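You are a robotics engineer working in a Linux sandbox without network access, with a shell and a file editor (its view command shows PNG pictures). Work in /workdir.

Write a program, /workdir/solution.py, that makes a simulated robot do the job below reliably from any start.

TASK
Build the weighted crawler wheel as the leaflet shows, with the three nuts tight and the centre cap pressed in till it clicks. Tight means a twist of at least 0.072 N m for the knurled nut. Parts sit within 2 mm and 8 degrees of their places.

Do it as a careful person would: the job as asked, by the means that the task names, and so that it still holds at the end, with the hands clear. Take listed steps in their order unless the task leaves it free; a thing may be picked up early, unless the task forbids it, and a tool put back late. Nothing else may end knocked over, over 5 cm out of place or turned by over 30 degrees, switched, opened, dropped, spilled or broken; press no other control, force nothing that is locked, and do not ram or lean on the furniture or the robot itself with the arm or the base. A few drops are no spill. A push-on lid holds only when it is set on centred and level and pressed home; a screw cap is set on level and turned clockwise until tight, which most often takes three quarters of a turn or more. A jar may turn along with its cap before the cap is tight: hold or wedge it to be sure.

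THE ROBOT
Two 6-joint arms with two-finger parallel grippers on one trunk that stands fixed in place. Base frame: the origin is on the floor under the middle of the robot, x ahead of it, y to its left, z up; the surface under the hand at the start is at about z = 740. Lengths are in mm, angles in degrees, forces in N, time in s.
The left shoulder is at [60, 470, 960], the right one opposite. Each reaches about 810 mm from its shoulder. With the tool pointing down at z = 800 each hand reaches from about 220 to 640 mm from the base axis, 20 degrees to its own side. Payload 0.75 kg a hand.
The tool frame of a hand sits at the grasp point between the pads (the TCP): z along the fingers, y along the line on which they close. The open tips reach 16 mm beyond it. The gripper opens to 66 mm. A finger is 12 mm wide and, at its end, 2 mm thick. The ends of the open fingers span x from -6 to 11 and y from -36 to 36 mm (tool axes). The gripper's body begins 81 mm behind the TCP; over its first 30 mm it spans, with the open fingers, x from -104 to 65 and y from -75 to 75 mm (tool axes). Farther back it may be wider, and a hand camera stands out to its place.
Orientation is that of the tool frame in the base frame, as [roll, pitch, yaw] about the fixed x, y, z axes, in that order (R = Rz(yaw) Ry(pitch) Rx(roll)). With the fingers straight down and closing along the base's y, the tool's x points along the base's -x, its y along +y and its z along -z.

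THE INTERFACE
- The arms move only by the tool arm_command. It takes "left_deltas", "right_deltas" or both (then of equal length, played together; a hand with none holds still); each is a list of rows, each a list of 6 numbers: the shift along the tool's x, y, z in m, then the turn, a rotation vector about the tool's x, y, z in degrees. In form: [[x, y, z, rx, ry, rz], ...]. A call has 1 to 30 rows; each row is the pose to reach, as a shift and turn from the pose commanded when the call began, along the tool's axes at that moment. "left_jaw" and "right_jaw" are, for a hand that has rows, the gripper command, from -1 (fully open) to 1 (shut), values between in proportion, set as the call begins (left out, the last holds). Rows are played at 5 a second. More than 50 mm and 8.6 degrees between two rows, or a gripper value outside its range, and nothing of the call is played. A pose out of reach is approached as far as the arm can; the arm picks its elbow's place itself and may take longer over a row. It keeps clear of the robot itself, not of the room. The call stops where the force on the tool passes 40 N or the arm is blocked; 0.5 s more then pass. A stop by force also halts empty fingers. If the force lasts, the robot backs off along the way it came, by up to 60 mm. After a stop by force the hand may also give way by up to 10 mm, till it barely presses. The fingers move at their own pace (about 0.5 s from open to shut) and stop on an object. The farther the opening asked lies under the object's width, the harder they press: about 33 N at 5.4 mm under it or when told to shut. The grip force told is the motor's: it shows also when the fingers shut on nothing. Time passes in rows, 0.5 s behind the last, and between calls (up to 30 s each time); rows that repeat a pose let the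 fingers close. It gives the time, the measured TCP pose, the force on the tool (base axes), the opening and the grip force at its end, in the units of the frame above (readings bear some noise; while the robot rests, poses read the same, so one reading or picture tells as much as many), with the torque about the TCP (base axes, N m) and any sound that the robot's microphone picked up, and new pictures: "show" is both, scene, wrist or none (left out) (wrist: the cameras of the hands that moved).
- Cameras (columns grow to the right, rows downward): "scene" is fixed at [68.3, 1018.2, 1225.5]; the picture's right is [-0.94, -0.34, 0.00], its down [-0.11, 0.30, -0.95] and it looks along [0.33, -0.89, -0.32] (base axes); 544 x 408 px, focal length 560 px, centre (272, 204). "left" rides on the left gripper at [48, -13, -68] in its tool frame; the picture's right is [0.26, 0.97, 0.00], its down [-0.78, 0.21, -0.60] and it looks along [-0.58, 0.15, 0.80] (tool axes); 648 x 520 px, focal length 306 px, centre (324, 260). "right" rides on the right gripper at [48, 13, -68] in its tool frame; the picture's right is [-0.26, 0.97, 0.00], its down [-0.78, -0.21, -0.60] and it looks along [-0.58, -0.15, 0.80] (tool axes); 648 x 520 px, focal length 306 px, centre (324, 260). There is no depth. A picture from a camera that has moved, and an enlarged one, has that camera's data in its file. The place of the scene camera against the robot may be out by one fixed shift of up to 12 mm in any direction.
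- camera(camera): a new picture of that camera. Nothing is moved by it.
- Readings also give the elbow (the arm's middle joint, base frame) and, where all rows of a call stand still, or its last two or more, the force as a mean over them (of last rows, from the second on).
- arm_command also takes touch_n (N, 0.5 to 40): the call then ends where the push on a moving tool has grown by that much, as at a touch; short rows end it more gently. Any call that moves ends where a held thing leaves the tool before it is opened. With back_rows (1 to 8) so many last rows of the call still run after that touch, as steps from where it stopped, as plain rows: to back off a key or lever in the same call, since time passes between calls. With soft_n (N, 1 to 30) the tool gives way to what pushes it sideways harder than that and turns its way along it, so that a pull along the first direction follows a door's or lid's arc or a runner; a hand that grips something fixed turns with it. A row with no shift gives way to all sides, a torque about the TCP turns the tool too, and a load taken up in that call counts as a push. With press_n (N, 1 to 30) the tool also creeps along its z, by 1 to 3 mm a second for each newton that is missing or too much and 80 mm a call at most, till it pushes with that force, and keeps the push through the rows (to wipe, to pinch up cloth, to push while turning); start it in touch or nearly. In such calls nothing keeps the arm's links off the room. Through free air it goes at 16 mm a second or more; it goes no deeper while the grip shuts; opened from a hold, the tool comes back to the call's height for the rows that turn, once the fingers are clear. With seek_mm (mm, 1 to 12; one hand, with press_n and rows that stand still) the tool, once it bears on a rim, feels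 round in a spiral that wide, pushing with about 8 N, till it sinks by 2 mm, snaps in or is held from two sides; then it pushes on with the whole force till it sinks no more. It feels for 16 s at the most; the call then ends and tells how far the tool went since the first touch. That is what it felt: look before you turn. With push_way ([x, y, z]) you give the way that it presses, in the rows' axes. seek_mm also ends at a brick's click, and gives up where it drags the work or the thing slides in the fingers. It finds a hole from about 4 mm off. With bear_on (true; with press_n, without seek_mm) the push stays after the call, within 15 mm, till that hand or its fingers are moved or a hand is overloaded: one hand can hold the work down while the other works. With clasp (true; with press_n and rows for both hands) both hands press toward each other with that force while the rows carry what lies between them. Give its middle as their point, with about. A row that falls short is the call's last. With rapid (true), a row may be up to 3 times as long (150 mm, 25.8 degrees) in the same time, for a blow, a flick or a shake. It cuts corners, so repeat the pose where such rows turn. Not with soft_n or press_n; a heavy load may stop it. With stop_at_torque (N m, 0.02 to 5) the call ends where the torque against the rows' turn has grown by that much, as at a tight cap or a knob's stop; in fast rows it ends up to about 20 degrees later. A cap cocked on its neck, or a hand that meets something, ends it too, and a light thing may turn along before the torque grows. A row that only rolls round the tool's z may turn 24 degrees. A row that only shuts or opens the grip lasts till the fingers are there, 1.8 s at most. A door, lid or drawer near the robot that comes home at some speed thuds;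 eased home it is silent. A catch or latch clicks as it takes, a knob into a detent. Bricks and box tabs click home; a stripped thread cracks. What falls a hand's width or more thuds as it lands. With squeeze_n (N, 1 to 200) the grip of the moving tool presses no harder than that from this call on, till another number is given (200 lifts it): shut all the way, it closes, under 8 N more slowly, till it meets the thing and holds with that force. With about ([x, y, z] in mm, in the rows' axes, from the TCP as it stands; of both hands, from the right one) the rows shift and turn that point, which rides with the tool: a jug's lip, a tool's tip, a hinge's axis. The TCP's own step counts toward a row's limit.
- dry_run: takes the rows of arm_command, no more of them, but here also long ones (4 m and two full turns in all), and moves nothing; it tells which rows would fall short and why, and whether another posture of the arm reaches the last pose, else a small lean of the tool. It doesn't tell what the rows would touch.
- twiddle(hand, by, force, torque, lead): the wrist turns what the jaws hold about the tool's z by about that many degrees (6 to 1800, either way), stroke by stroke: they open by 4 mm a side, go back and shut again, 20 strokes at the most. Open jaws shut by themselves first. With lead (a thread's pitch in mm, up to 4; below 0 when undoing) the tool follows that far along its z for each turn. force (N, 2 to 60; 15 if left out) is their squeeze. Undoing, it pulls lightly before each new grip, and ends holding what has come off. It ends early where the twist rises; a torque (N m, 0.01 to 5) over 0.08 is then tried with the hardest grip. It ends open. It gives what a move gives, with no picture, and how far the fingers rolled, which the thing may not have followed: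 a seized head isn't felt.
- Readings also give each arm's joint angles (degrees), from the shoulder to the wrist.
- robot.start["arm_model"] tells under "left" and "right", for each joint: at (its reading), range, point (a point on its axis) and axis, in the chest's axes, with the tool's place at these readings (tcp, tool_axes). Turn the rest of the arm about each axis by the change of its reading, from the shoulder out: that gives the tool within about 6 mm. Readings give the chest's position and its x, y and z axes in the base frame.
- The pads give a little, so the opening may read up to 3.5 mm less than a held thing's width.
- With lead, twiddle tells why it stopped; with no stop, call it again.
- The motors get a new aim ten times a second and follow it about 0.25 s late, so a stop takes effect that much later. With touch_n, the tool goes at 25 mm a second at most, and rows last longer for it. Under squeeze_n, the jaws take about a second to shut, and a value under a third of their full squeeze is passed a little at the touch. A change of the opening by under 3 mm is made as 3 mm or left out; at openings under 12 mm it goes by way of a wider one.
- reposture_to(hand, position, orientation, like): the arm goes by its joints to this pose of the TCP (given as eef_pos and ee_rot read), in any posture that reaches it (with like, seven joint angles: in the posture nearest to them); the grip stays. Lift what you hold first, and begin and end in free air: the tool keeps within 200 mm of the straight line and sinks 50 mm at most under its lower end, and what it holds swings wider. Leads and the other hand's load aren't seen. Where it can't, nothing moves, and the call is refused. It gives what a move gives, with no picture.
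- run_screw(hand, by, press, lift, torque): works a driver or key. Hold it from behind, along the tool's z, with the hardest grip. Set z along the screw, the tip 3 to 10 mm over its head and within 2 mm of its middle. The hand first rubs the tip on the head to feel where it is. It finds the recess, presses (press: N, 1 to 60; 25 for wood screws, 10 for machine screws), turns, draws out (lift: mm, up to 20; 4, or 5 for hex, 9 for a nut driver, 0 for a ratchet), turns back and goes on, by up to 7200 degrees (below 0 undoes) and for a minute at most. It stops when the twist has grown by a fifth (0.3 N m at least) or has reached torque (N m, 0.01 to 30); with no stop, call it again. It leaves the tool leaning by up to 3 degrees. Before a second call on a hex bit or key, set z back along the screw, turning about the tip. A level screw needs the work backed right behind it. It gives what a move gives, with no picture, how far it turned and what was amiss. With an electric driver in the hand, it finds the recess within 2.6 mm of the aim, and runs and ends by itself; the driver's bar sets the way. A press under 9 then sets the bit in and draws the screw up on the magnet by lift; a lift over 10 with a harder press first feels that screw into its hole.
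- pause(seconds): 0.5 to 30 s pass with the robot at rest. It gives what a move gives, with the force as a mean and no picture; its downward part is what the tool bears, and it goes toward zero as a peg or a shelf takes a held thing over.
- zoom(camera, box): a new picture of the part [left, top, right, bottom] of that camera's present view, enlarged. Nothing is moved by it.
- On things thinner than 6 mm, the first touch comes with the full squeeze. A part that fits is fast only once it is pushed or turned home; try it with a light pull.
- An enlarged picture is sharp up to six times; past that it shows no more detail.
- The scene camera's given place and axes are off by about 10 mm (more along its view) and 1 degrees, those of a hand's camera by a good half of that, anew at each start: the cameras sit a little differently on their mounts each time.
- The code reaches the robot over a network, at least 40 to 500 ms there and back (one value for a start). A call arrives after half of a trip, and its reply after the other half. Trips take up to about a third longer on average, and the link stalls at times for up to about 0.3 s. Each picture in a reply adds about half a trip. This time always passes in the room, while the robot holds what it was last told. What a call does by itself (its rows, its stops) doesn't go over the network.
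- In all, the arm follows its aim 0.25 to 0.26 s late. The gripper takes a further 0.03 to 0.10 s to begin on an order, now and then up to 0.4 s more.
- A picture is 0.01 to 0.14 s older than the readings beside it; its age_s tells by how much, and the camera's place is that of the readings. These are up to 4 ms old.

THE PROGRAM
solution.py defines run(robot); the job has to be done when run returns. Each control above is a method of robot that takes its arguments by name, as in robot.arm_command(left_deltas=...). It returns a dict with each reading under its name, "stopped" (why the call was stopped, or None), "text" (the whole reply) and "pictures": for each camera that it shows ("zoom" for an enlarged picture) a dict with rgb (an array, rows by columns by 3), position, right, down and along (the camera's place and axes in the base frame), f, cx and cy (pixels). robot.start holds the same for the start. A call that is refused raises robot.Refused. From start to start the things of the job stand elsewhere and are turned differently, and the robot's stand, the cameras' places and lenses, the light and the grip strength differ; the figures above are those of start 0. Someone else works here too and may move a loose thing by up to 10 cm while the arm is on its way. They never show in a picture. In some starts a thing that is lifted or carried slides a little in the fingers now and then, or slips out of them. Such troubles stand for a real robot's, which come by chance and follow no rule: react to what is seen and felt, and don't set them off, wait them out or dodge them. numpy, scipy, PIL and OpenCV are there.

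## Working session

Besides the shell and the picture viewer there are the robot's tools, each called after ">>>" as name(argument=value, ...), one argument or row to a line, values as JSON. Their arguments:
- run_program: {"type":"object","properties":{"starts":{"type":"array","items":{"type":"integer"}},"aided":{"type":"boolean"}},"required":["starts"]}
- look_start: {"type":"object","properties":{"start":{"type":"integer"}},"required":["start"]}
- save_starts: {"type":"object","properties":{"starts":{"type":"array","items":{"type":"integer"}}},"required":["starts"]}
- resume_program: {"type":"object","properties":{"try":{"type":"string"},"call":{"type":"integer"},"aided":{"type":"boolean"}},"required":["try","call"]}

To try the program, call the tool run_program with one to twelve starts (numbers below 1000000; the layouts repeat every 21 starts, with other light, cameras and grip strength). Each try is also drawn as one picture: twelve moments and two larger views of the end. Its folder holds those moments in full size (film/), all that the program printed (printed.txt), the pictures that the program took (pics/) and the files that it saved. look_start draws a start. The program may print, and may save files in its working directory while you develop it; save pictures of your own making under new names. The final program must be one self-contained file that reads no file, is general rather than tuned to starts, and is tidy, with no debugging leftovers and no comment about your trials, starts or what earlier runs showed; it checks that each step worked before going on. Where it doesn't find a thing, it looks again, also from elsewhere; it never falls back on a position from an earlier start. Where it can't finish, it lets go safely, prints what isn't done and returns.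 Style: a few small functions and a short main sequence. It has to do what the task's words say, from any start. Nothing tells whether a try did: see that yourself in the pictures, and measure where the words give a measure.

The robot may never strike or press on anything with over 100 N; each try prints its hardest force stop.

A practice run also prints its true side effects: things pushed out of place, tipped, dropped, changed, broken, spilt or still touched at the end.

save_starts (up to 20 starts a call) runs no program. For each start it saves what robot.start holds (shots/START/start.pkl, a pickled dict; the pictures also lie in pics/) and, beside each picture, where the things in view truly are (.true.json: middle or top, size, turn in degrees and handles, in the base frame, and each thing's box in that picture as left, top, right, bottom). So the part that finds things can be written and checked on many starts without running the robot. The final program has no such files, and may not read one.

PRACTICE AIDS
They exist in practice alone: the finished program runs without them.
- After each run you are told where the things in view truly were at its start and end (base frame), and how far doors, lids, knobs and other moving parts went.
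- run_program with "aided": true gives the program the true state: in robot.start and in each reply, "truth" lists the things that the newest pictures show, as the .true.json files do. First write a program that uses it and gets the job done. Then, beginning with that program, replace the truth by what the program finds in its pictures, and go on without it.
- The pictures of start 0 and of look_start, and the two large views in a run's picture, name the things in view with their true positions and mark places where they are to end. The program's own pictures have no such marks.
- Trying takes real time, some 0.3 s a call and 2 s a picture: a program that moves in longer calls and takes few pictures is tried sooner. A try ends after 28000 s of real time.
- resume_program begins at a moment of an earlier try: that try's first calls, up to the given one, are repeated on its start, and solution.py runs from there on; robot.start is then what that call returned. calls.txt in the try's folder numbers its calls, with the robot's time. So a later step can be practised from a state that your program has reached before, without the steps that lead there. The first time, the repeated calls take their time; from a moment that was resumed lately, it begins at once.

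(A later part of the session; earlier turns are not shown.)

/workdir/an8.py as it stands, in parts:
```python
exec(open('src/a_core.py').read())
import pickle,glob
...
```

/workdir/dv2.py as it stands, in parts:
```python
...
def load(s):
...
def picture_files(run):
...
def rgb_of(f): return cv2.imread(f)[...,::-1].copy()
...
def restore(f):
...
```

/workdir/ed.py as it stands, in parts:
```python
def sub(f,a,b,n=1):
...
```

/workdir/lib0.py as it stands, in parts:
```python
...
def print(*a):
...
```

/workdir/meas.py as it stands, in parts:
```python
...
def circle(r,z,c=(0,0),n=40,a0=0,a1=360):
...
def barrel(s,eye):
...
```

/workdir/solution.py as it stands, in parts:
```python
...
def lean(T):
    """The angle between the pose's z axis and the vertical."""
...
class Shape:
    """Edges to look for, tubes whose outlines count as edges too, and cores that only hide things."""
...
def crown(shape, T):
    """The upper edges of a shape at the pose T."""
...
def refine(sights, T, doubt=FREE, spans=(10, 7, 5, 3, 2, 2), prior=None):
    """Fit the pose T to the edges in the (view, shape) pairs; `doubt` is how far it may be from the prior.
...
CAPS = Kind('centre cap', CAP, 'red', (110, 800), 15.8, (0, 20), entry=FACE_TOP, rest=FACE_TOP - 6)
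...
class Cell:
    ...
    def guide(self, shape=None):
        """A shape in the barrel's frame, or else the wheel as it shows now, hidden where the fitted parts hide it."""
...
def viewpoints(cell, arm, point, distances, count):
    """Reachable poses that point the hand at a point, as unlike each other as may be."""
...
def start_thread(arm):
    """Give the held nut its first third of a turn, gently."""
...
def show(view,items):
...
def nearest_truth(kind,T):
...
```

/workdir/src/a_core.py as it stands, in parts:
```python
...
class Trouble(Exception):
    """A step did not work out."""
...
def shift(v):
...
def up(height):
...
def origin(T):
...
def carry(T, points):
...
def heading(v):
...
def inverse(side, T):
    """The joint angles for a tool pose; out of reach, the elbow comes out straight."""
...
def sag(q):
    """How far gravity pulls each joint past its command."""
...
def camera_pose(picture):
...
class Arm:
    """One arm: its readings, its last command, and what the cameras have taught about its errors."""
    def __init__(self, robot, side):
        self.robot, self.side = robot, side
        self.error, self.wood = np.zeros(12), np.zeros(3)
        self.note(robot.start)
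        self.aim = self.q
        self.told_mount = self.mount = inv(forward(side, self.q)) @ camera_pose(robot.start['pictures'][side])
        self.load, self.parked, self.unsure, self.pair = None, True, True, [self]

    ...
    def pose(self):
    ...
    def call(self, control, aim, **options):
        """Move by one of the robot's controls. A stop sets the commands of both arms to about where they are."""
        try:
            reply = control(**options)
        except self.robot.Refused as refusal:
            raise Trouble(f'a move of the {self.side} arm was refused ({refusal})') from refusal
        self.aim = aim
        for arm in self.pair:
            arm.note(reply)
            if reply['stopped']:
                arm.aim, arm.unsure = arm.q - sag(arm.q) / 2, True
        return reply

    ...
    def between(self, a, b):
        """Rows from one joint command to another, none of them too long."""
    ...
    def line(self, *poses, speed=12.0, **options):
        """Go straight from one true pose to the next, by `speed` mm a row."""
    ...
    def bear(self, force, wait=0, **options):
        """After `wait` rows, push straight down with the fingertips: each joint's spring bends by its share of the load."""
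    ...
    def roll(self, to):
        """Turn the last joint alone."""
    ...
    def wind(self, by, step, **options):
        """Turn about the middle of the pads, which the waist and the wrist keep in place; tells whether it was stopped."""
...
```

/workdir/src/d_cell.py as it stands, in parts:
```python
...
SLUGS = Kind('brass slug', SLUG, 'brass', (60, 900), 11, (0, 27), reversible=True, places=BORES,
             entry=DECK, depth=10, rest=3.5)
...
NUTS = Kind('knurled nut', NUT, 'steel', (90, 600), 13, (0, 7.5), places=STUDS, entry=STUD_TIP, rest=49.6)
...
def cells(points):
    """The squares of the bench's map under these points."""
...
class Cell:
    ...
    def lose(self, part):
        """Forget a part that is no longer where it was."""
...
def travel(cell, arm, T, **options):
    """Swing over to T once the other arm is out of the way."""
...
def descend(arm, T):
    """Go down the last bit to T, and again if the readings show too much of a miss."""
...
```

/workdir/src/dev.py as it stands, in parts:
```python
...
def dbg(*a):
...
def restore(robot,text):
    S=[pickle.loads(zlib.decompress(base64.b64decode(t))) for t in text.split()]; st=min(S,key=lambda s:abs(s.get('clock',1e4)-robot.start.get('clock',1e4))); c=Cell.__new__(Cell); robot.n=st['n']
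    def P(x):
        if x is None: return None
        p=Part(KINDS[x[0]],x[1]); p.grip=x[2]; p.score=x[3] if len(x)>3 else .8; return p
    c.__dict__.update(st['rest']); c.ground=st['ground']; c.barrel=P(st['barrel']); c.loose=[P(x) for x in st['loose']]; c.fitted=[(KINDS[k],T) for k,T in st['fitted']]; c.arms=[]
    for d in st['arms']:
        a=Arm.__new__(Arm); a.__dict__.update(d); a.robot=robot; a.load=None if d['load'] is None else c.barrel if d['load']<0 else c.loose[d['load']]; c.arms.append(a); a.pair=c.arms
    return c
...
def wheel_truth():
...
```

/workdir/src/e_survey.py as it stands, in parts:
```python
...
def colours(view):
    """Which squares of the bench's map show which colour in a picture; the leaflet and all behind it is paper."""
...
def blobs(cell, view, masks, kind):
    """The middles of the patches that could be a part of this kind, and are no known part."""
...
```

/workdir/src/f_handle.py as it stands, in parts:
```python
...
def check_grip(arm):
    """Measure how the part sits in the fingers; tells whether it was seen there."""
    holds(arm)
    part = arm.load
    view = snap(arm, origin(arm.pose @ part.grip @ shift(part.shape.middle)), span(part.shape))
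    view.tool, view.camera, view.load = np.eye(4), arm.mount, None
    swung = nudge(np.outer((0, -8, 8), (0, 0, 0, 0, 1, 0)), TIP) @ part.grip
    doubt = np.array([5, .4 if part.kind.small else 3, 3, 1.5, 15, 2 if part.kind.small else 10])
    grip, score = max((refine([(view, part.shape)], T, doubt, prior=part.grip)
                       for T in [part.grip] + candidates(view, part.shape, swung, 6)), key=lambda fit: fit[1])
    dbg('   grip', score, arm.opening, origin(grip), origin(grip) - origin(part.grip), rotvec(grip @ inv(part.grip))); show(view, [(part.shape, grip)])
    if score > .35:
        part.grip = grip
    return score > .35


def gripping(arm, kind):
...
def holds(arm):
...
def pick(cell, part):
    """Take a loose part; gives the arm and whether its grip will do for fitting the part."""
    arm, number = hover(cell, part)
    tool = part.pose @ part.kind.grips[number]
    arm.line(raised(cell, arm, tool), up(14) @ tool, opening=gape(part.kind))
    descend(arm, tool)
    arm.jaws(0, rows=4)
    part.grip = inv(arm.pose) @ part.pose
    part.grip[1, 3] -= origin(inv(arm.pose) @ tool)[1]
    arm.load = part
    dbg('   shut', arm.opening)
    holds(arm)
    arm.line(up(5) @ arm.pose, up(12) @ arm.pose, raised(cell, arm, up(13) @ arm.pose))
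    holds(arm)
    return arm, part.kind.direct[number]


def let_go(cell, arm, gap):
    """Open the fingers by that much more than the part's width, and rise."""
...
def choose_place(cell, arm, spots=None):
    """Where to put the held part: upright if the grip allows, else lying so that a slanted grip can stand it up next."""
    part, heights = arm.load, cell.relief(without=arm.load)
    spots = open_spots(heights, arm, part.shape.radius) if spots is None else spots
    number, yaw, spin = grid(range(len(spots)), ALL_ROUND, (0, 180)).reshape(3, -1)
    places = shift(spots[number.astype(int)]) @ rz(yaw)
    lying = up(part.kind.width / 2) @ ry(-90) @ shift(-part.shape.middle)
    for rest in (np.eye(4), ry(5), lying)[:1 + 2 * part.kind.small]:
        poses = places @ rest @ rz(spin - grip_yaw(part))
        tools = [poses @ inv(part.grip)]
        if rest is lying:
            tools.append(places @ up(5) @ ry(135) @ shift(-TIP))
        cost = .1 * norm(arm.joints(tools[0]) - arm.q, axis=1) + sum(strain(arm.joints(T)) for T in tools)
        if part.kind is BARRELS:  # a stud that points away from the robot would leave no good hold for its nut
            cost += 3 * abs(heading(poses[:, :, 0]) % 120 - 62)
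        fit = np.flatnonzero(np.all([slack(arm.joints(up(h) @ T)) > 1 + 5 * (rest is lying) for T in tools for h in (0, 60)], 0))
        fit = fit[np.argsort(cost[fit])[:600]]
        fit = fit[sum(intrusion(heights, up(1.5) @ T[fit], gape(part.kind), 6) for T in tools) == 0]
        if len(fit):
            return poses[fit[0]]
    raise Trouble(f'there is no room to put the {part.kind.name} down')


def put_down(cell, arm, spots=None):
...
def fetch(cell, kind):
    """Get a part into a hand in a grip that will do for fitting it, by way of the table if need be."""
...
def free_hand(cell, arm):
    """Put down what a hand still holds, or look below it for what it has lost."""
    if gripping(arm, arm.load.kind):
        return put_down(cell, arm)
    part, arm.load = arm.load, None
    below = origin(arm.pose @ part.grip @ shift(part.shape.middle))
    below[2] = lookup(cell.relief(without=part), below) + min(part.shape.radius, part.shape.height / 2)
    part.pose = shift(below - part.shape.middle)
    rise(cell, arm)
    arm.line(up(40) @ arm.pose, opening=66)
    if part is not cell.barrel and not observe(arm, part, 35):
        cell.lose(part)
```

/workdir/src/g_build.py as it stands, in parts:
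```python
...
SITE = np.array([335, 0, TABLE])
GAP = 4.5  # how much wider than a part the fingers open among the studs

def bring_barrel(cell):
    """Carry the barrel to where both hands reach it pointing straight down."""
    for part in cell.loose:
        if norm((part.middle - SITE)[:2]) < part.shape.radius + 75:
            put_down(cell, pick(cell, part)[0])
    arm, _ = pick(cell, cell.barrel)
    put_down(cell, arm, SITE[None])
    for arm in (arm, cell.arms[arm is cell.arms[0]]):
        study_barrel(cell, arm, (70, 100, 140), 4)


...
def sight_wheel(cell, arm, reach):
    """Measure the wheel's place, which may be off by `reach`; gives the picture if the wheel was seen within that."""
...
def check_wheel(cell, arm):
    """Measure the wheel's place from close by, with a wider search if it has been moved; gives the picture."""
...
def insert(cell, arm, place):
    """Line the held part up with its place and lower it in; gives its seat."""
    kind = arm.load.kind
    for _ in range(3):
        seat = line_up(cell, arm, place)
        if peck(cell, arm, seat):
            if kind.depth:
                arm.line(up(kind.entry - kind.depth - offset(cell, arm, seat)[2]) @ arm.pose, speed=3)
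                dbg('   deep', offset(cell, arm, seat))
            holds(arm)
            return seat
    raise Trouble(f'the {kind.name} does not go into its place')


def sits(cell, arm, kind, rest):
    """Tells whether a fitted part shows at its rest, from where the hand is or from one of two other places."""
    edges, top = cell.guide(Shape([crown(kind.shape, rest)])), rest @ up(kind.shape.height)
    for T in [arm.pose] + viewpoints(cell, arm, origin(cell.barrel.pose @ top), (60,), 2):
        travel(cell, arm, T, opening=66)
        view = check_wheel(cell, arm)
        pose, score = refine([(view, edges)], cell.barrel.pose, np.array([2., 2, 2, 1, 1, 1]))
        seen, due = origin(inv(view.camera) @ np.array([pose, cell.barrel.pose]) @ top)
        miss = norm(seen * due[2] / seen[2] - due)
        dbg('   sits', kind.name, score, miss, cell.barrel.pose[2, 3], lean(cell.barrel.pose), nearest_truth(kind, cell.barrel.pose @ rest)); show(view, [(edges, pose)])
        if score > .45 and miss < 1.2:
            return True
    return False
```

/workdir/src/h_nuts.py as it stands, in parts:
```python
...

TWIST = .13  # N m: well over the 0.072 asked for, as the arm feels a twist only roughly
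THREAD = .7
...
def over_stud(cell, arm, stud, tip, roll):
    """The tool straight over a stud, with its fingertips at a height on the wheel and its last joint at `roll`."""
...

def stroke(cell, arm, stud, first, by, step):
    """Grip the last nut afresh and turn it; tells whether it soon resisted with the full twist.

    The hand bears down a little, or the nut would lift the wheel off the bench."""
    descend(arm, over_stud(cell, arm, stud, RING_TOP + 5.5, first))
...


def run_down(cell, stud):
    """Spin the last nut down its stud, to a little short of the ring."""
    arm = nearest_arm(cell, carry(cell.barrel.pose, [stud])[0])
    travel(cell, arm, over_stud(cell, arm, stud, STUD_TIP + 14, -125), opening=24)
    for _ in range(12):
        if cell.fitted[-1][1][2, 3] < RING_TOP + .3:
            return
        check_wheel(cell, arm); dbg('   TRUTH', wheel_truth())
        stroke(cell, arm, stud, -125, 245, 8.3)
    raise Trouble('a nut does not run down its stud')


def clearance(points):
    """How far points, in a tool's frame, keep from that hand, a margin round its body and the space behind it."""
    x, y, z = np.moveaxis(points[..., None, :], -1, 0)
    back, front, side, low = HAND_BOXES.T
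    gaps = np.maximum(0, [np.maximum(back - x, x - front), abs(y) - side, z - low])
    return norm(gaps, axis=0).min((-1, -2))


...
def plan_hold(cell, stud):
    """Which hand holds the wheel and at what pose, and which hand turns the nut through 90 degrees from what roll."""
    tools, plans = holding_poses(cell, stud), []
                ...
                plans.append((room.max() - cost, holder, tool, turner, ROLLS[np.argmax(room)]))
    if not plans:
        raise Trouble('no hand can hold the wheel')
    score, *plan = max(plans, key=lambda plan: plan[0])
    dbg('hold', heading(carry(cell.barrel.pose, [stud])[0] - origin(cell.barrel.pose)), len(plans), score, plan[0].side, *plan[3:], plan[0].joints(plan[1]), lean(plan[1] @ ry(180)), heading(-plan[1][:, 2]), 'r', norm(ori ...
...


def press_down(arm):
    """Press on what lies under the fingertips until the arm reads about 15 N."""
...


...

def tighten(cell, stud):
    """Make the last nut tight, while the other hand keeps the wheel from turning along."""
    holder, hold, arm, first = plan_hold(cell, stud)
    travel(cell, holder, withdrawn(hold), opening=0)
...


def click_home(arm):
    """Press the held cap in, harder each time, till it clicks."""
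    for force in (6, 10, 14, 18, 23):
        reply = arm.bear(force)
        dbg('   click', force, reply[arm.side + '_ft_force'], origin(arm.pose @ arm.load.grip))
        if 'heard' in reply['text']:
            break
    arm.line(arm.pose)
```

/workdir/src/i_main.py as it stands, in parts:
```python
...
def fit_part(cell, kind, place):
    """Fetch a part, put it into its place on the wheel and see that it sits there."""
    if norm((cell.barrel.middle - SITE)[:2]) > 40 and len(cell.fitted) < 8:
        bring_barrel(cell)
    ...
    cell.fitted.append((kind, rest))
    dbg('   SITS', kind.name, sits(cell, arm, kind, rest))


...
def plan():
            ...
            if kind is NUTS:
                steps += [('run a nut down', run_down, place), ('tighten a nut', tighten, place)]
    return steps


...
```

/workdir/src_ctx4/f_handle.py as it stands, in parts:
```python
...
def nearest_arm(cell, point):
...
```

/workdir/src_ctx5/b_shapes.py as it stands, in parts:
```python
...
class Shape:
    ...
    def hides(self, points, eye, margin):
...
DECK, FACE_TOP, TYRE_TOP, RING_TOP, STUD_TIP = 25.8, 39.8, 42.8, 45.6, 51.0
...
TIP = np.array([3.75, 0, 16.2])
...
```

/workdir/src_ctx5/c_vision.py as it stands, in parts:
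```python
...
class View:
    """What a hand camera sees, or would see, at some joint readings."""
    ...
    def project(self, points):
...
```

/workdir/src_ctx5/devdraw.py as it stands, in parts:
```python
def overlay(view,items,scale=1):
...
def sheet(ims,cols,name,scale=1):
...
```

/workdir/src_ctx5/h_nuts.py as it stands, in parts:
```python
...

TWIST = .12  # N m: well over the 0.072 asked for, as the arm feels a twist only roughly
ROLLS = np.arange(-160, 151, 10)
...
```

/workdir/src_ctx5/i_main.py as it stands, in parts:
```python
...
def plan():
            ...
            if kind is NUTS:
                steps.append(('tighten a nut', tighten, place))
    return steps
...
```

```bash
cd /workdir && python - <<'E'
exec(open('ed.py').read())
sub('f_handle.py',"""            return poses[fit[0]]
    raise Trouble(f'there is no room to put the {part.kind.name} down')""","""            return poses[fit[0]]
    return part.pose""")
sub('f_handle.py','''    """Where to put the held part: upright if the grip allows, else lying so that a slanted grip can stand it up next."""''','''    """Where to put the held part: upright if the grip allows, else lying so that a slanted grip can stand it up next,
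    else back where it came from."""''')
sub('f_handle.py',"    arm.load = part\n","    arm.load, arm.snapped = part, False\n")
sub('a_core.py',"""        self.aim = aim
        for arm in self.pair:""","""        self.aim, self.snapped = aim, self.snapped or 'snap' in reply['text']
        for arm in self.pair:""")
sub('a_core.py',"self.load, self.parked, self.unsure, self.pair = None, True, True, [self]","self.load, self.parked, self.unsure, self.snapped, self.pair = None, True, True, False, [self]")
between('h_nuts.py','def click_home',None,'''def click_home(arm):
    """Press the held cap in, harder each time, till it clicks."""
    for force in (6, 10, 14, 18, 23):
        if not arm.snapped:
            reply = arm.bear(force)
            dbg('   click', force, reply[arm.side + '_ft_force'], origin(arm.pose @ arm.load.grip))
    arm.line(arm.pose)
    if not arm.snapped:
        raise Trouble('the cap does not click')
''')
between('h_nuts.py','def stroke','def clearance','''def stroke(cell, arm, stud, first, by, step, twist=TWIST):
    """Grip the last nut afresh and turn it; tells whether it soon resisted with the whole twist.

    The hand bears down a little, or the nut would lift the wheel off the bench."""
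    descend(arm, over_stud(cell, arm, stud, RING_TOP + 5.5, first))
    arm.bear(6, wait=4, opening=0)
    start = arm.q[5]
    stopped = gripping(arm, NUTS) and arm.wind(by, step, stop_at_torque=twist)
    turned, gripped = arm.q[5] - start, gripping(arm, NUTS)
    dbg('   stroke', step, stopped, turned, arm.opening, origin(inv(cell.barrel.pose @ shift(stud)) @ arm.pose @ shift(TIP)), arm.robot.last[arm.side + '_ft_force'])
    arm.line(*[arm.pose] * 3, up(12) @ arm.pose, opening=24)
    if arm.unsure:
        arm.aim = arm.q - sag(arm.q)
    arm.roll(first)
    if not gripped:
        raise Trouble('the fingers have lost hold of a nut')
    cell.fitted[-1] = NUTS, shift((*stud[:2], max(RING_TOP, cell.fitted[-1][1][2, 3] - THREAD * turned / 360)))
    return stopped and turned < 35


''')
sub('h_nuts.py','''    """Which hand holds the wheel and at what pose, and which hand turns the nut through 90 degrees from what roll."""''','''    """Which hand can hold the wheel and at what pose, and which can turn the nut by 90 degrees and from what roll."""''')
sub('h_nuts.py',"""    if not plans:
        raise Trouble('no hand can hold the wheel')
""","""    if not plans:
        return None
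""")
sub('h_nuts.py','def press_down','''def run_down(cell, stud):
    """Spin the last nut down to a little short of the ring; gives the plan for holding the wheel.

    As long as there is no such plan, the nut is turned on, so that it takes the wheel along."""
    arm = nearest_arm(cell, carry(cell.barrel.pose, [stud])[0])
    for _ in range(24):
        high = cell.fitted[-1][1][2, 3] > RING_TOP + .3
        hold = not high and plan_hold(cell, stud)
        if hold:
            return hold
        if not _:
            travel(cell, arm, over_stud(cell, arm, stud, STUD_TIP + 14, -125), opening=24)
        check_wheel(cell, arm); dbg('   TRUTH', wheel_truth())
        stroke(cell, arm, stud, -125, *((245, 8.3) if high else (55, 4, 1)))
    raise Trouble('a nut does not run down its stud')


def press_down''')
sub('h_nuts.py',"    for _ in range(24):\n        high","    for count in range(24):\n        high")
sub('h_nuts.py',"        if not _:","        if not count:")
sub('h_nuts.py',"holder, hold, arm, first = plan_hold(cell, stud)","holder, hold, arm, first = run_down(cell, stud)")
sub('h_nuts.py','''    """Make the last nut tight, while the other hand keeps the wheel from turning along."""''','''    """Run the last nut down, and make it tight while the other hand keeps the wheel from turning along."""''')
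sub('i_main.py',"steps += [('run a nut down', run_down, place), ('tighten a nut', tighten, place)]","steps.append(('tighten a nut', tighten, place))")
sub('g_build.py',"def bring_barrel(cell):",'''def astray(cell):
    """Tells whether the barrel is off the site, or turned so that a stud points away from the robot."""
    return norm((cell.barrel.middle - SITE)[:2]) > 25 or abs(heading(cell.barrel.pose[:, 0]) % 120 - 60) > 18


def bring_barrel(cell):''')
sub('g_build.py',"if score > .45 and miss < 1.2:","if score > .45 and miss < 1.6:")
sub('i_main.py',"if norm((cell.barrel.middle - SITE)[:2]) > 40 and len(cell.fitted) < 8:","if astray(cell) and len(cell.fitted) < 8:")
sub('i_main.py',"""    dbg('   SITS', kind.name, sits(cell, arm, kind, rest))
""","""    if not sits(cell, arm, kind, rest):
        cell.fitted.pop()
        cell.lose(part)
        raise Trouble(f'the {kind.name} does not sit in its place')
    dbg('   SITS', kind.name, True)
""")
sub('dev.py',"a=Arm.__new__(Arm); a.__dict__","a=Arm.__new__(Arm); a.snapped=False; a.__dict__")
E
cat src/i_main.py | sed -n 1,45p; sed -n '/^def sits/,$p' src/g_build.py
```

```text
# ---------------------------------------------------------------- the job

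def fit_part(cell, kind, place):
    """Fetch a part, put it into its place on the wheel and see that it sits there."""
    if astray(cell) and len(cell.fitted) < 8:
        bring_barrel(cell)
    arm = fetch(cell, kind)
    part, rest = arm.load, insert(cell, arm, place) @ up(kind.rest)
    if kind is NUTS:
        start_thread(arm)
    if kind is CAPS:
        click_home(arm)
    let_go(cell, arm, GAP)
    cell.loose.remove(part)
    cell.fitted.append((kind, rest))
    if not sits(cell, arm, kind, rest):
        cell.fitted.pop()
        cell.lose(part)
        raise Trouble(f'the {kind.name} does not sit in its place')
    dbg('   SITS', kind.name, True)


def recover(cell):
    """After a setback, empty the hands and make sure of the wheel's place."""
    for arm in cell.arms:
        if arm.load:
            free_hand(cell, arm)
    if len({s[0] for s in cell.sightings}) == 2:
        find_wheel(cell)


def attempt(cell, step, *arguments):
    """Do a step, with up to five more tries."""
    for tries in range(6):
        try:
            if tries:
                recover(cell)
            return step(cell, *arguments)
        except Trouble as trouble:
            dbg('!!!! TROUBLE', trouble, traceback.format_exc())
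            cell.setbacks += 1
            if tries == 5:
                raise
def sits(cell, arm, kind, rest):
    """Tells whether a fitted part shows at its rest, from where the hand is or from one of two other places."""
    edges, top = cell.guide(Shape([crown(kind.shape, rest)])), rest @ up(kind.shape.height)
    for T in [arm.pose] + viewpoints(cell, arm, origin(cell.barrel.pose @ top), (60,), 2):
        travel(cell, arm, T, opening=66)
        view = check_wheel(cell, arm)
        pose, score = refine([(view, edges)], cell.barrel.pose, np.array([2., 2, 2, 1, 1, 1]))
        seen, due = origin(inv(view.camera) @ np.array([pose, cell.barrel.pose]) @ top)
        miss = norm(seen * due[2] / seen[2] - due)
        dbg('   sits', kind.name, score, miss, cell.barrel.pose[2, 3], lean(cell.barrel.pose), nearest_truth(kind, cell.barrel.pose @ rest)); show(view, [(edges, pose)])
        if score > .45 and miss < 1.6:
            return True
    return False
```

```bash
cd /workdir && python - <<'E'
exec(open('ed.py').read())
between('g_build.py','def sits',None,'''def shows(cell, arm, kind, rest):
    """Tells whether the camera sees a part at its rest on the wheel."""
    edges, top = cell.guide(Shape([crown(kind.shape, rest)])), rest @ up(kind.shape.height)
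    view = check_wheel(cell, arm)
    pose, score = refine([(view, edges)], cell.barrel.pose, np.array([2., 2, 2, 1, 1, 1]))
    seen, due = origin(inv(view.camera) @ np.array([pose, cell.barrel.pose]) @ top)
    miss = norm(seen * due[2] / seen[2] - due)
    dbg('   sits', kind.name, score, miss, cell.barrel.pose[2, 3], lean(cell.barrel.pose), nearest_truth(kind, cell.barrel.pose @ rest)); show(view, [(edges, pose)])
    return score > .45 and miss < 1.6


def sits(cell, arm, kind, place):
    """Enter a part as fitted if it shows in its place, from where the hand is or from elsewhere; tells whether it does."""
    rest = shift(place) @ up(kind.rest)
    cell.fitted.append((kind, rest))
    for T in [arm.pose] + viewpoints(cell, arm, origin(cell.barrel.pose @ rest @ up(kind.shape.height)), (60,), 3):
        with suppress(Trouble):
            travel(cell, arm, T, opening=66)
            if shows(cell, arm, kind, rest):
                dbg('   SITS', kind.name, True)
                return True
    cell.fitted.pop()
    return False
''')
sub('g_build.py','''    """Line the held part up with its place and lower it in; gives its seat."""''','''    """Line the held part up with its place and lower it in."""''')
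sub('g_build.py','''            holds(arm)
            return seat
''','''            return holds(arm)
''')
between('i_main.py','def fit_part','def recover','''def fit_part(cell, kind, place):
    """Fetch a part, put it into its place on the wheel and see that it sits there."""
    if astray(cell) and len(cell.fitted) < 8:
        bring_barrel(cell)
    arm = fetch(cell, kind)
    part = arm.load
    try:
        insert(cell, arm, place)
        if kind is NUTS:
            start_thread(arm)
        if kind is CAPS:
            click_home(arm)
        cell.lose(part)
        let_go(cell, arm, GAP)
    except Trouble as trouble:
        dbg('!!!! TROUBLE in insert', trouble)
        free_hand(cell, arm)
        if part in cell.loose or kind is CAPS and not arm.snapped:
            raise
    if not sits(cell, arm, kind, place):
        raise Trouble(f'the {kind.name} does not sit in its place')


''')
sub('i_main.py','''        if arm.load:
            free_hand(cell, arm)
    if len''','''        free_hand(cell, arm)
    if len''')
sub('i_main.py','''            if arm.load:
                free_hand(cell, arm)
''','''            free_hand(cell, arm)
''')
sub('f_handle.py',"""    if gripping(arm, arm.load.kind):
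        return put_down(cell, arm)
    part, arm.load = arm.load, None
""","""    if arm.load and gripping(arm, arm.load.kind):
        put_down(cell, arm)
    elif arm.load:
        look_below(cell, arm)
""")
sub('f_handle.py',"""        look_below(cell, arm)
    below =""","""        look_below(cell, arm)


def look_below(cell, arm):
    \"\"\"Look for a part that has slipped out of the fingers.\"\"\"
    part, arm.load = arm.load, None
    below =""")
E
sed -n '/^def free_hand/,$p' src/f_handle.py
cat > exp1.py <<'E'

_plain=turn_tight
def turn_tight(cell, holder, arm, stud, first):
    _plain(cell, holder, arm, stud, first)
    if sum(k is NUTS for k,_ in cell.fitted)!=3: return
    for twist in (.16,.2,.25):
        press_down(holder); sight_wheel(cell, arm, 7); dbg('   TRUTH', wheel_truth(), 'NEXT', twist)
        stroke(cell, arm, stud, first, 60, 3, twist)
E
./mk.sh 99 runs/030_start105/ck_0385_s14.txt && cat exp1.py >> solution.py
```

```text
def free_hand(cell, arm):
    """Put down what a hand still holds, or look below it for what it has lost."""
    if arm.load and gripping(arm, arm.load.kind):
        put_down(cell, arm)
    elif arm.load:
        look_below(cell, arm)


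def look_below(cell, arm):
    """Look for a part that has slipped out of the fingers."""
    part, arm.load = arm.load, None
    below = origin(arm.pose @ part.grip @ shift(part.shape.middle))
    below[2] = lookup(cell.relief(without=part), below) + min(part.shape.radius, part.shape.height / 2)
    part.pose = shift(below - part.shape.middle)
    rise(cell, arm)
    arm.line(up(40) @ arm.pose, opening=66)
    if part is not cell.barrel and not observe(arm, part, 35):
        cell.lose(part)
1682 solution.py
```

>>> resume_program(
  try="030_start105",
  call=385,
  aided=true,
)

```text
start 105: the program ran to its end; ended at 2133 s after 427 calls; force stops 0; side effects: none; picture: runs/034_start105/film.png
truly, at the start (base frame, mm): wheel barrel middle [568.0, -83.0, 765.0], turned -81.0 degrees; brass slug middle [506.0, 118.0, 762.0], turned -89.0 degrees; brass slug middle [533.0, -192.0, 755.0], turned 91.0 degrees; brass slug middle [550.0, 63.0, 762.0], turned 147.0 degrees; brass slug middle [514.0, -154.0, 755.0], turned 52.0 degrees; brass slug middle [584.0, 31.0, 762.0], turned 30.0 degrees; brass slug middle [477.0, -70.0, 755.0], turned -99.0 degrees; hex hub middle [600.0, 144.0, 760.0], turned 173.0 degrees; spoked face middle [466.0, 282.0, 747.0], turned -108.0 degrees; crawler tyre middle [590.0, -288.0, 768.0], turned -86.0 degrees; bead ring middle [464.0, -288.0, 757.0], turned -92.0 degrees; knurled nut middle [436.0, -503.0, 745.0], turned 152.0 degrees; knurled nut middle [316.0, -277.0, 745.0], turned 169.0 degrees; knurled nut middle [279.0, -330.0, 745.0], turned -46.0 degrees; centre cap middle [437.0, -445.0, 755.0], turned 78.0 degrees; wheel weight board middle [536.0, 108.0, 747.0], turned -89.0 degrees
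truly, at the end (base frame, mm): wheel barrel middle [330.0, 10.0, 765.0], turned -71.0 degrees; brass slug middle [347.0, 6.0, 759.0], turned -146.0 degrees; brass slug middle [335.0, -7.0, 759.0], turned 92.0 degrees; brass slug middle [341.0, 22.0, 759.0], turned 148.0 degrees; brass slug middle [318.0, -4.0, 759.0], turned -17.0 degrees; brass slug middle [312.0, 13.0, 759.0], turned -28.0 degrees; brass slug middle [324.0, 26.0, 759.0], turned -125.0 degrees; spoked face middle [330.0, 10.0, 773.0], turned 169.0 degrees; crawler tyre middle [330.0, 10.0, 762.0], turned -112.0 degrees; bead ring middle [330.0, 10.0, 783.0], turned -71.0 degrees; knurled nut middle [325.0, -13.0, 791.0], turned -91.0 degrees; knurled nut middle [351.0, 17.0, 791.0], turned -58.0 degrees; knurled nut middle [312.0, 25.0, 791.0], turned -30.0 degrees; centre cap middle [330.0, 10.0, 785.0], turned 120.0 degrees; wheel tyre board middle [530.0, -345.0, 747.0], turned -92.0 degrees; yellow phase lead middle [603.0, 407.0, 750.0]
The wheel is built.
```

```bash
cd /workdir; grep -E '^\[' runs/034*/dbg.txt | grep -vE '#|descend|   wheel|stroke 8.30|grip|observe' | cut -c1-170 | awk 'NR>8' | grep -vE 'TRUTH.*79[345]\.0' | head -120
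```

```text
[441 1030s c5] hold 44.69 10 8.27 right -160 [  42.03   43.86  111.73  118.82   59.24 -159.96] 72.00 -86.08 r 23.98
[448 1058s c5]    press 7 12.20 [321.07 -16.72 790.13]
[449 1061s c5]    press 10 16.40 [321.18 -16.89 789.97]
[450 1061s c6]    TRUTH ([334.0, 6.0, 765.0], -45.0, 0, [(792.0, 252)])
[453 1077s c6]    stroke 3 False 89.57 11.20 [ 0.03  1.54 51.09] [5.9, -9.9, 13.2]
[456 1082s c6]    TRUTH ([334.0, 6.0, 765.0], -44.0, 0, [(792.0, 169)])
[459 1099s c6]    stroke 3 False 89.59 11.20 [ 1.31  0.69 51.46] [-1.7, 2.4, 10.1]
[462 1104s c7]    TRUTH ([334.0, 7.0, 765.0], -44.0, 0, [(791.0, 80)])
[465 1120s c7]    stroke 3 True 66.35 11.20 [-0.29  1.19 52.14] [3.3, -6.6, 1.3]
[468 1126s c7]    press 7 7.30 [320.74 -16.45 790.22]
[469 1129s c7]    press 10 12.70 [320.62 -16.65 790.12]
[470 1132s c7]    press 13 15.00 [320.09 -16.72 790.06]
[471 1132s c7]    TRUTH ([333.0, 7.0, 765.0], -44.0, 0, [(791.0, 14)])
[477 1149s c7]    stroke 3 True 25.69 11.20 [-1.77 -0.68 52.11] [4.2, -6.4, 2.1]
[479 1152s c7]    TIGHT
[480 1152s c7]    TRUTH ([333.0, 7.0, 765.0], -44.0, 0, [(791.0, 11)])
[484 1163s c7] ==== checkpoint s15 1163.30
[492 1186s c8]    shut 11.80
[493 1189s c8]    seat 6.96 6.98
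[498 1206s c9]    over [ 0.98  3.28 53.04]
[499 1209s c9]    peck [ 0.08 -0.19 50.96] [-7.0, -14.3, -1.3]
[502 1216s c9]    opened 17.10
[505 1220s c9]    sits knurled nut 0.95 0.07 740.35 0.41 T [311.0, 15.0, 796.0] d3 tilt 0 yaw 41.0
[505 1220s c9]    SITS knurled nut True
[506 1222s c9] ==== checkpoint s16 1222.10
[509 1231s c9]    TRUTH ([333.0, 9.0, 765.0], -48.0, 0, [(791.0, 12), (796.0, 89)])
[557 1397s c14] hold 154.82 47 15.46 right 50 [  36.68   61.02   68.81   73.76   82.04 -131.3 ] 72.00 -49.42 r 24.00
[565 1430s c14]    press 7 11.80 [345.53  -1.03 790.69]
[566 1432s c14]    press 10 14.80 [346.02   0.06 790.6 ]
[567 1432s c14]    TRUTH ([326.0, 10.0, 765.0], -55.0, 0, [(791.0, 12), (792.0, 80)])
[572 1454s c14]    stroke 3 False 89.12 11.80 [-0.29 -0.47 50.69] [4.5, -7.2, 10.9]
[575 1459s c15]    TRUTH ([326.0, 10.0, 765.0], -55.0, 0, [(791.0, 12), (792.0, 351)])
[578 1474s c15]    stroke 3 False 89.68 11.80 [-0.94 -0.23 51.04] [-0.2, -0.9, 12.7]
[581 1478s c15]    TRUTH ([326.0, 10.0, 765.0], -55.0, 0, [(791.0, 12), (792.0, 262)])
[584 1494s c15]    stroke 3 False 89.70 11.80 [-0.59 -1.48 49.38] [-2.8, 6.0, 10.1]
[587 1498s c16]    TRUTH ([327.0, 9.0, 765.0], -55.0, 0, [(791.0, 12), (792.0, 176)])
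[591 1518s c16]    stroke 3 False 89.14 11.20 [-0.66  0.02 49.82] [4.6, -8.8, 11.6]
[594 1522s c16]    TRUTH ([326.0, 9.0, 765.0], -55.0, 0, [(791.0, 12), (791.0, 101)])
[597 1538s c16]    stroke 3 True 61.15 11.20 [-0.28 -0.02 50.7 ] [-1.2, 3.9, 0.6]
[600 1544s c16]    press 7 8.20 [345.56   0.81 790.91]
[601 1547s c16]    press 10 10.80 [345.37   1.16 790.76]
[602 1550s c16]    press 13 15.60 [345.81   2.16 790.65]
[603 1550s c17]    TRUTH ([327.0, 9.0, 765.0], -56.0, 0, [(791.0, 12), (791.0, 43)])
[606 1559s c17]    stroke 3 True 17.50 11.20 [ 0.11  0.81 51.32] [-4.5, 11.1, -0.6]
[608 1563s c17]    TIGHT
[609 1563s c17]    TRUTH ([326.0, 9.0, 765.0], -56.0, 0, [(791.0, 12), (791.0, 41)])
[613 1573s c17] ==== checkpoint s17 1573.40
[622 1599s c18]    shut 11.20
[623 1602s c18]    seat 7.07 7.10
[628 1617s c19]    over [-0.21  0.02 55.49]
[629 1620s c19]    peck [-0.66 -0.19 50.19] [3.4, 5.5, 2.4]
[632 1627s c19]    opened 17.60
[635 1632s c19]    sits knurled nut 0.94 0.04 740.40 0.75 T [328.0, -13.0, 795.0] d3 tilt 0 yaw -105.0
[635 1632s c19]    SITS knurled nut True
[636 1634s c19] ==== checkpoint s18 1634.40
[688 1795s c22]    TRUTH ([329.0, 8.0, 765.0], -67.0, 0, [(792.0, 164), (791.0, 12), (791.0, 41)])
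[693 1814s c24] hold -97.48 87 14.60 left 60 [-35.9   47.82  99.54 -92.14  66.23 143.72] 72.00 68.91 r 24.10
[701 1846s c24]    press 7 9.10 [331.85  34.95 789.83]
[702 1848s c24]    press 10 15.00 [332.21  34.47 789.55]
[703 1848s c24]    TRUTH ([329.0, 9.0, 765.0], -67.0, 0, [(792.0, 285), (791.0, 12), (791.0, 41)])
[706 1862s c24]    stroke 3 False 89.32 11.80 [ 0.28 -0.1  51.14] [6.2, 9.4, 11.1]
[709 1866s c25]    TRUTH ([330.0, 9.0, 765.0], -67.0, 0, [(792.0, 194), (791.0, 12), (791.0, 41)])
[712 1880s c25]    stroke 3 False 89.95 11.80 [-0.15 -0.26 51.63] [1.6, 2.2, 11.0]
[715 1884s c25]    TRUTH ([330.0, 9.0, 765.0], -67.0, 0, [(792.0, 102), (791.0, 12), (791.0, 41)])
[718 1902s c25]    stroke 3 False 88.93 11.80 [-0.21  0.98 50.7 ] [-3.7, -6.7, 9.6]
[721 1906s c26]    TRUTH ([330.0, 9.0, 765.0], -68.0, 0, [(791.0, 14), (791.0, 12), (791.0, 41)])
[726 1924s c26]    stroke 3 True 44.71 11.20 [-0.88 -0.41 48.94] [1.8, 3.4, 1.4]
[729 1930s c26]    press 7 10.00 [332.25  34.89 789.88]
[730 1932s c26]    press 10 11.30 [332.84  34.33 789.83]
[731 1935s c26]    press 13 14.60 [333.31  34.18 789.76]
[732 1935s c26]    TRUTH ([330.0, 9.0, 765.0], -69.0, 0, [(791.0, 5), (791.0, 12), (791.0, 41)])
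[738 1951s c26]    stroke 3 True 9.09 11.20 [-1.83  0.11 51.37] [2.4, 2.2, 0.7]
[741 1957s c26]    press 7 8.50 [333.58  33.69 789.97]
[742 1960s c26]    press 10 11.60 [334.05  33.45 789.89]
[743 1963s c26]    press 13 17.20 [334.27  33.12 789.76]
[744 1963s c27]    TRUTH ([329.0, 9.0, 765.0], -70.0, 0, [(791.0, 358), (791.0, 12), (791.0, 41)]) NEXT 0.16
[748 1974s c27]    stroke 3 True 8.94 11.20 [-1.27 -0.49 49.84] [2.2, 4.1, 0.6]
[751 1980s c27]    press 7 7.50 [334.74  33.13 789.87]
[752 1982s c27]    press 10 14.00 [335.67  32.64 789.94]
[753 1985s c27]    press 13 12.10 [335.62  32.7  789.88]
[754 1989s c27]    press 16 13.70 [336.08  32.45 789.75]
[755 1989s c27]    TRUTH ([329.0, 9.0, 765.0], -70.0, 0, [(791.0, 358), (791.0, 12), (791.0, 41)]) NEXT 0.20
[759 2004s c27]    stroke 3 False 56.81 11.50 [-1.3   0.62 48.44] [3.1, 6.1, 6.8]
[762 2011s c27]    press 7 9.60 [336.17  32.6  789.85]
[763 2013s c27]    press 10 12.70 [336.61  32.78 789.87]
[764 2016s c27]    press 13 14.10 [337.01  32.56 789.83]
[765 2016s c28]    TRUTH ([329.0, 8.0, 765.0], -71.0, 0, [(791.0, 342), (791.0, 12), (791.0, 41)]) NEXT 0.25
[768 2030s c28]    stroke 3 False 56.62 11.80 [-0.19  0.85 46.41] [6.8, 10.8, 9.9]
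[770 2034s c28]    TIGHT
[771 2034s c28]    TRUTH ([330.0, 10.0, 765.0], -71.0, 0, [(791.0, 340), (791.0, 12), (791.0, 41)])
[775 2044s c28] ==== checkpoint s19 2044.50
[785 2068s c29]    shut 14.30
[786 2070s c29] put [ 512. -192.  740.] 0.00 [ 46.74  60.67  57.67 -43.63  81.94 119.62]
[790 2083s c29]    down [ 1.77  2.17 -0.37]
[791 2085s c29]    opened 22.40
[798 2102s c30]    shut 14.30
[799 2105s c30]    seat 1.93 1.96
[803 2112s c30]    over [ 0.55 -1.06 43.87]
[804 2115s c30]    peck [-0.71  0.3  35.95] [-4.1, -6.7, -0.9]
[805 2117s c30]    click 6 [-4.7, -7.8, 10.4] [328.5   12.17 775.77]
[807 2122s c30]    opened 20.20
[810 2126s c31]    sits centre cap 0.96 0.51 740.70 0.76 T [330.0, 10.0, 785.0] d3 tilt 0 yaw 120.0
[810 2126s c31]    SITS centre cap True
[811 2128s c31] ==== checkpoint s20 2128.50
```

```bash
cd /workdir && python - <<'E'
exec(open('ed.py').read())
sub('f_handle.py',"% 120 - 62)","% 120 - 67)")
sub('g_build.py',"% 120 - 60) > 18","% 120 - 67) > 18")
sub('h_nuts.py',"TWIST = .13","TWIST = .12")
sub('h_nuts.py','''"""Grip the last nut afresh and turn it; tells whether it soon resisted with the whole twist.''','''"""Grip the last nut afresh and turn it; gives how far the hand turned, and whether the twist stopped it.''')
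sub('h_nuts.py',"    return stopped and turned < 35","    return turned, stopped")
between('h_nuts.py','def turn_tight','def tighten','''def turn_tight(cell, holder, arm, stud, first):
    """Turn the last nut by slow strokes till it resists with the whole twist, and soon again in a fresh grip.

    The late strokes ask for less, as weak fingers slip round the nut."""
    stopped = False
    for count in range(14):
        if stopped or not count:
            press_down(holder)
        sight_wheel(cell, arm, 7); dbg('   TRUTH', wheel_truth())
        before, (turned, stopped) = stopped, stroke(cell, arm, stud, first, 92, 3, TWIST if count < 9 else .8 * TWIST)
        if before and stopped and turned < 50:
            return
    raise Trouble('a nut is not tight yet')


''')
sub('h_nuts.py',"arm.robot.last[arm.side + '_ft_force'])","arm.robot.last[arm.side + '_ft_force'], arm.robot.last[arm.side + '_gripper_force'])")
E
grep -E '^\[' runs/030_start122/dbg.txt | awk -F'[][ ]' '$2>40 && $2<400' | grep -E 'brass|TROUBLE|checkpoint' | sed 's/Traceback.*//' | cut -c1-190 | grep -vE 'sits|SITS|grip for' | head -60
```

```text
[45 98s c4] ==== checkpoint s1 98.40
[50 105s c4]    observe brass slug right 0.27 -0.27 [619.56 103.87 757.76] [11.12 10.75  2.76] 88.05 T [475.0, 117.0, 762.0] d145 tilt 0 yaw -164.0
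[55 109s c5]    observe brass slug right 0.92 0.92 [444.08  42.36 753.46] [ 0.45  4.68 -1.54] 0.53 T [437.0, 46.0, 755.0] d8 tilt 0 yaw -57.0
[61 115s c6]    observe brass slug right 0.26 -0.26 [592.89 107.33 756.15] [-12.56  12.15   1.15] 79.46 T [475.0, 117.0, 762.0] d118 tilt 0 yaw -164.0
[64 118s c6]    observe brass slug right 0.45 -0.45 [424.   106.12 756.27] [-4.55  9.39  1.27] 93.05 T [475.0, 117.0, 762.0] d52 tilt 0 yaw -164.0
[65 118s c6]    observe brass slug right 0.88 0.88 [484.6  112.95 759.66] [9.01 9.63 4.66] 0.84 T [475.0, 117.0, 762.0] d11 tilt 0 yaw -164.0
[66 118s c7]    observe brass slug right 0.50 -0.50 [433.42 107.31 771.56] [-24.27 -31.4   16.56] 0.83 T [475.0, 117.0, 762.0] d44 tilt 0 yaw -164.0
[79 142s c8]    observe brass slug left 0.86 0.86 [613.45 294.75 762.52] [-3.74  8.61  7.52] 0.59 T [606.0, 302.0, 762.0] d10 tilt 0 yaw 90.0
[82 146s c8]    observe brass slug left 0.77 0.77 [474.38 361.26 745.27] [ 1.1  -1.7  -9.73] 93.08 T [468.0, 368.0, 745.0] d9 tilt 90 yaw 180.0
[83 146s c9]    observe brass slug left 0.81 0.81 [507.1  229.78 762.15] [-1.53  4.34  7.15] 4.97 T [500.0, 239.0, 762.0] d12 tilt 0 yaw -90.0
[104 176s c14] ==== checkpoint s2 176.10
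[153 325s c16] ==== checkpoint s3 325.40
[172 368s c18] ==== checkpoint s4 367.80
[174 371s c18]    observe brass slug left 0.85 0.85 [444.72  40.04 755.09] [ 0.64 -2.32  1.63] 0.36 T [437.0, 46.0, 755.0] d10 tilt 0 yaw -57.0
[192 409s c19] ==== checkpoint s5 409.10
[194 414s c20]    observe brass slug left 0.83 0.83 [482.85 111.51 762.58] [-1.76 -1.45  2.91] 0.25 T [475.0, 117.0, 762.0] d10 tilt 0 yaw -164.0
[209 441s c21] ==== checkpoint s6 441.20
[211 445s c21]    observe brass slug left 0.77 0.77 [615.26 295.26 763.73] [1.81 0.51 1.21] 0.21 T [606.0, 302.0, 762.0] d12 tilt 0 yaw 90.0
[227 478s c22] ==== checkpoint s7 477.50
[229 481s c22]    observe brass slug left 0.73 0.73 [508.04 233.21 764.09] [0.94 3.43 1.93] 0.85 T [500.0, 239.0, 762.0] d10 tilt 0 yaw -90.0
[244 512s c24] ==== checkpoint s8 512.00
[246 515s c24]    observe brass slug left 0.82 0.82 [476.12 361.51 747.31] [1.74 0.25 2.04] 89.48 T [468.0, 368.0, 745.0] d11 tilt 90 yaw 180.0
[249 525s c24]    observe brass slug left 0.89 0.89 [475.15 361.35 748.47] [-0.97 -0.16  1.16] 90.67 T [468.0, 368.0, 745.0] d10 tilt 90 yaw 180.0
[260 555s c25]    observe brass slug left 0.84 0.84 [404.59 455.21 757.81] [-1.06 -0.52 -0.07] 0.09 T [397.0, 461.0, 755.0] d10 tilt 0 yaw 150.0
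[275 585s c26] ==== checkpoint s9 584.70
[285 609s c27]    observe brass slug right 0.24 -0.24 [569.5  107.73 754.77] [15.17 14.69 -0.23] 90.76 T [348.0, 9.0, 759.0] d243 tilt 0 yaw 168.0
[286 609s c27]    observe brass slug right 0.22 -0.22 [614.35 103.32 758.18] [ 7.46 10.28  3.18] 81.13 T [348.0, 9.0, 759.0] d283 tilt 0 yaw 168.0
[289 613s c28]    observe brass slug right 0.29 -0.29 [558.59 109.71 754.94] [16.69 12.61 -0.06] 86.88 T [348.0, 9.0, 759.0] d233 tilt 0 yaw 168.0
[298 633s c29]    observe brass slug right 0.43 -0.43 [424.42 106.82 756.93] [-5.76  8.13  1.93] 89.79 T [335.0, 21.0, 759.0] d124 tilt 0 yaw 151.0
[331 703s c33]    observe brass slug right 0.26 -0.26 [548.17  80.39 757.56] [-10.28 -12.81   2.56] 101.24 T [348.0, 9.0, 759.0] d213 tilt 0 yaw 168.0
[332 703s c33]    observe brass slug right 0.27 -0.27 [604.54 103.73 758.28] [-4.9  10.53  3.28] 90.57 T [348.0, 9.0, 759.0] d273 tilt 0 yaw 168.0
[335 708s c34]    observe brass slug right 0.28 -0.28 [597.05 108.15 756.99] [-5.98 11.05  1.99] 80.19 T [348.0, 9.0, 759.0] d268 tilt 0 yaw 168.0
[344 727s c35]    observe brass slug right 0.47 -0.47 [413.95 115.27 754.71] [-8.57 16.56 -0.29] 88.83 T [335.0, 21.0, 759.0] d123 tilt 0 yaw 151.0
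[367 774s c38] !!!! TROUBLE no brass slug is to be seen 
[386 817s c41]    observe brass slug left 0.77 0.77 [289.72 163.74 754.16] [ 0.64  0.25 -0.84] 0.44 T [283.0, 169.0, 755.0] d9 tilt 0 yaw -20.0
[388 824s c41]    observe brass slug left 0.81 0.81 [289.97 163.52 755.89] [ 0.25 -0.22  1.73] 0.35 T [283.0, 169.0, 755.0] d9 tilt 0 yaw -20.0
```

```bash
cd /workdir && cat > q23.py <<'E'
exec(open('dv2.py').read())
run='030_start122'; F=picture_files(run); c=restore(f'runs/{run}/ck_*_s9.txt'); arm=c.arms[0]; ims=[]
for n,f in F.items():
    if 'left' in f and 276<n<387:
        j=json.load(open(f[:-3]+'json')); q=inverse('left',camera_pose(j)@inv(arm.told_mount)); arm.opening=66
        v=View(arm,q,rgb_of(f),j['f'],j['cx'],j['cy']); u=v.project(np.array([[290,164,755.]]))[0]
        if (abs(u-(324,260))<(324,260)).all():
            m=colours(v); i=cells(np.array([290,164.])); b=[x.round() for x in blobs(c,v,m,SLUGS)]
            print(n,u.round(),v.hides(np.array([[290,164,755.]])),{k:int(x[i[0]-12:i[0]+12,i[1]-12:i[1]+12].sum()) for k,x in m.items() if k in('seen','brass','wood')},b)
            im=overlay(v,[]); cv2.circle(im,tuple(u.astype(int)),22,(255,0,255),1); cv2.putText(im,str(n),(5,25),0,.9,(255,0,255),2); ims.append(im)
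sheet(ims[:9],3,'v/a.png',.7)
E
python q23.py
```

```text
301 [362. 130.] [False] {'seen': 576, 'wood': 550, 'brass': 11} []
321 [27.  6.] [False] {'seen': 285, 'wood': 255, 'brass': 24} []
347 [361. 130.] [False] {'seen': 576, 'wood': 544, 'brass': 16} []
367 [30.  6.] [False] {'seen': 295, 'wood': 266, 'brass': 28} []
385 [210.  70.] [False] {'seen': 576, 'wood': 529, 'brass': 41} [array([289., 163., 755.])]
```

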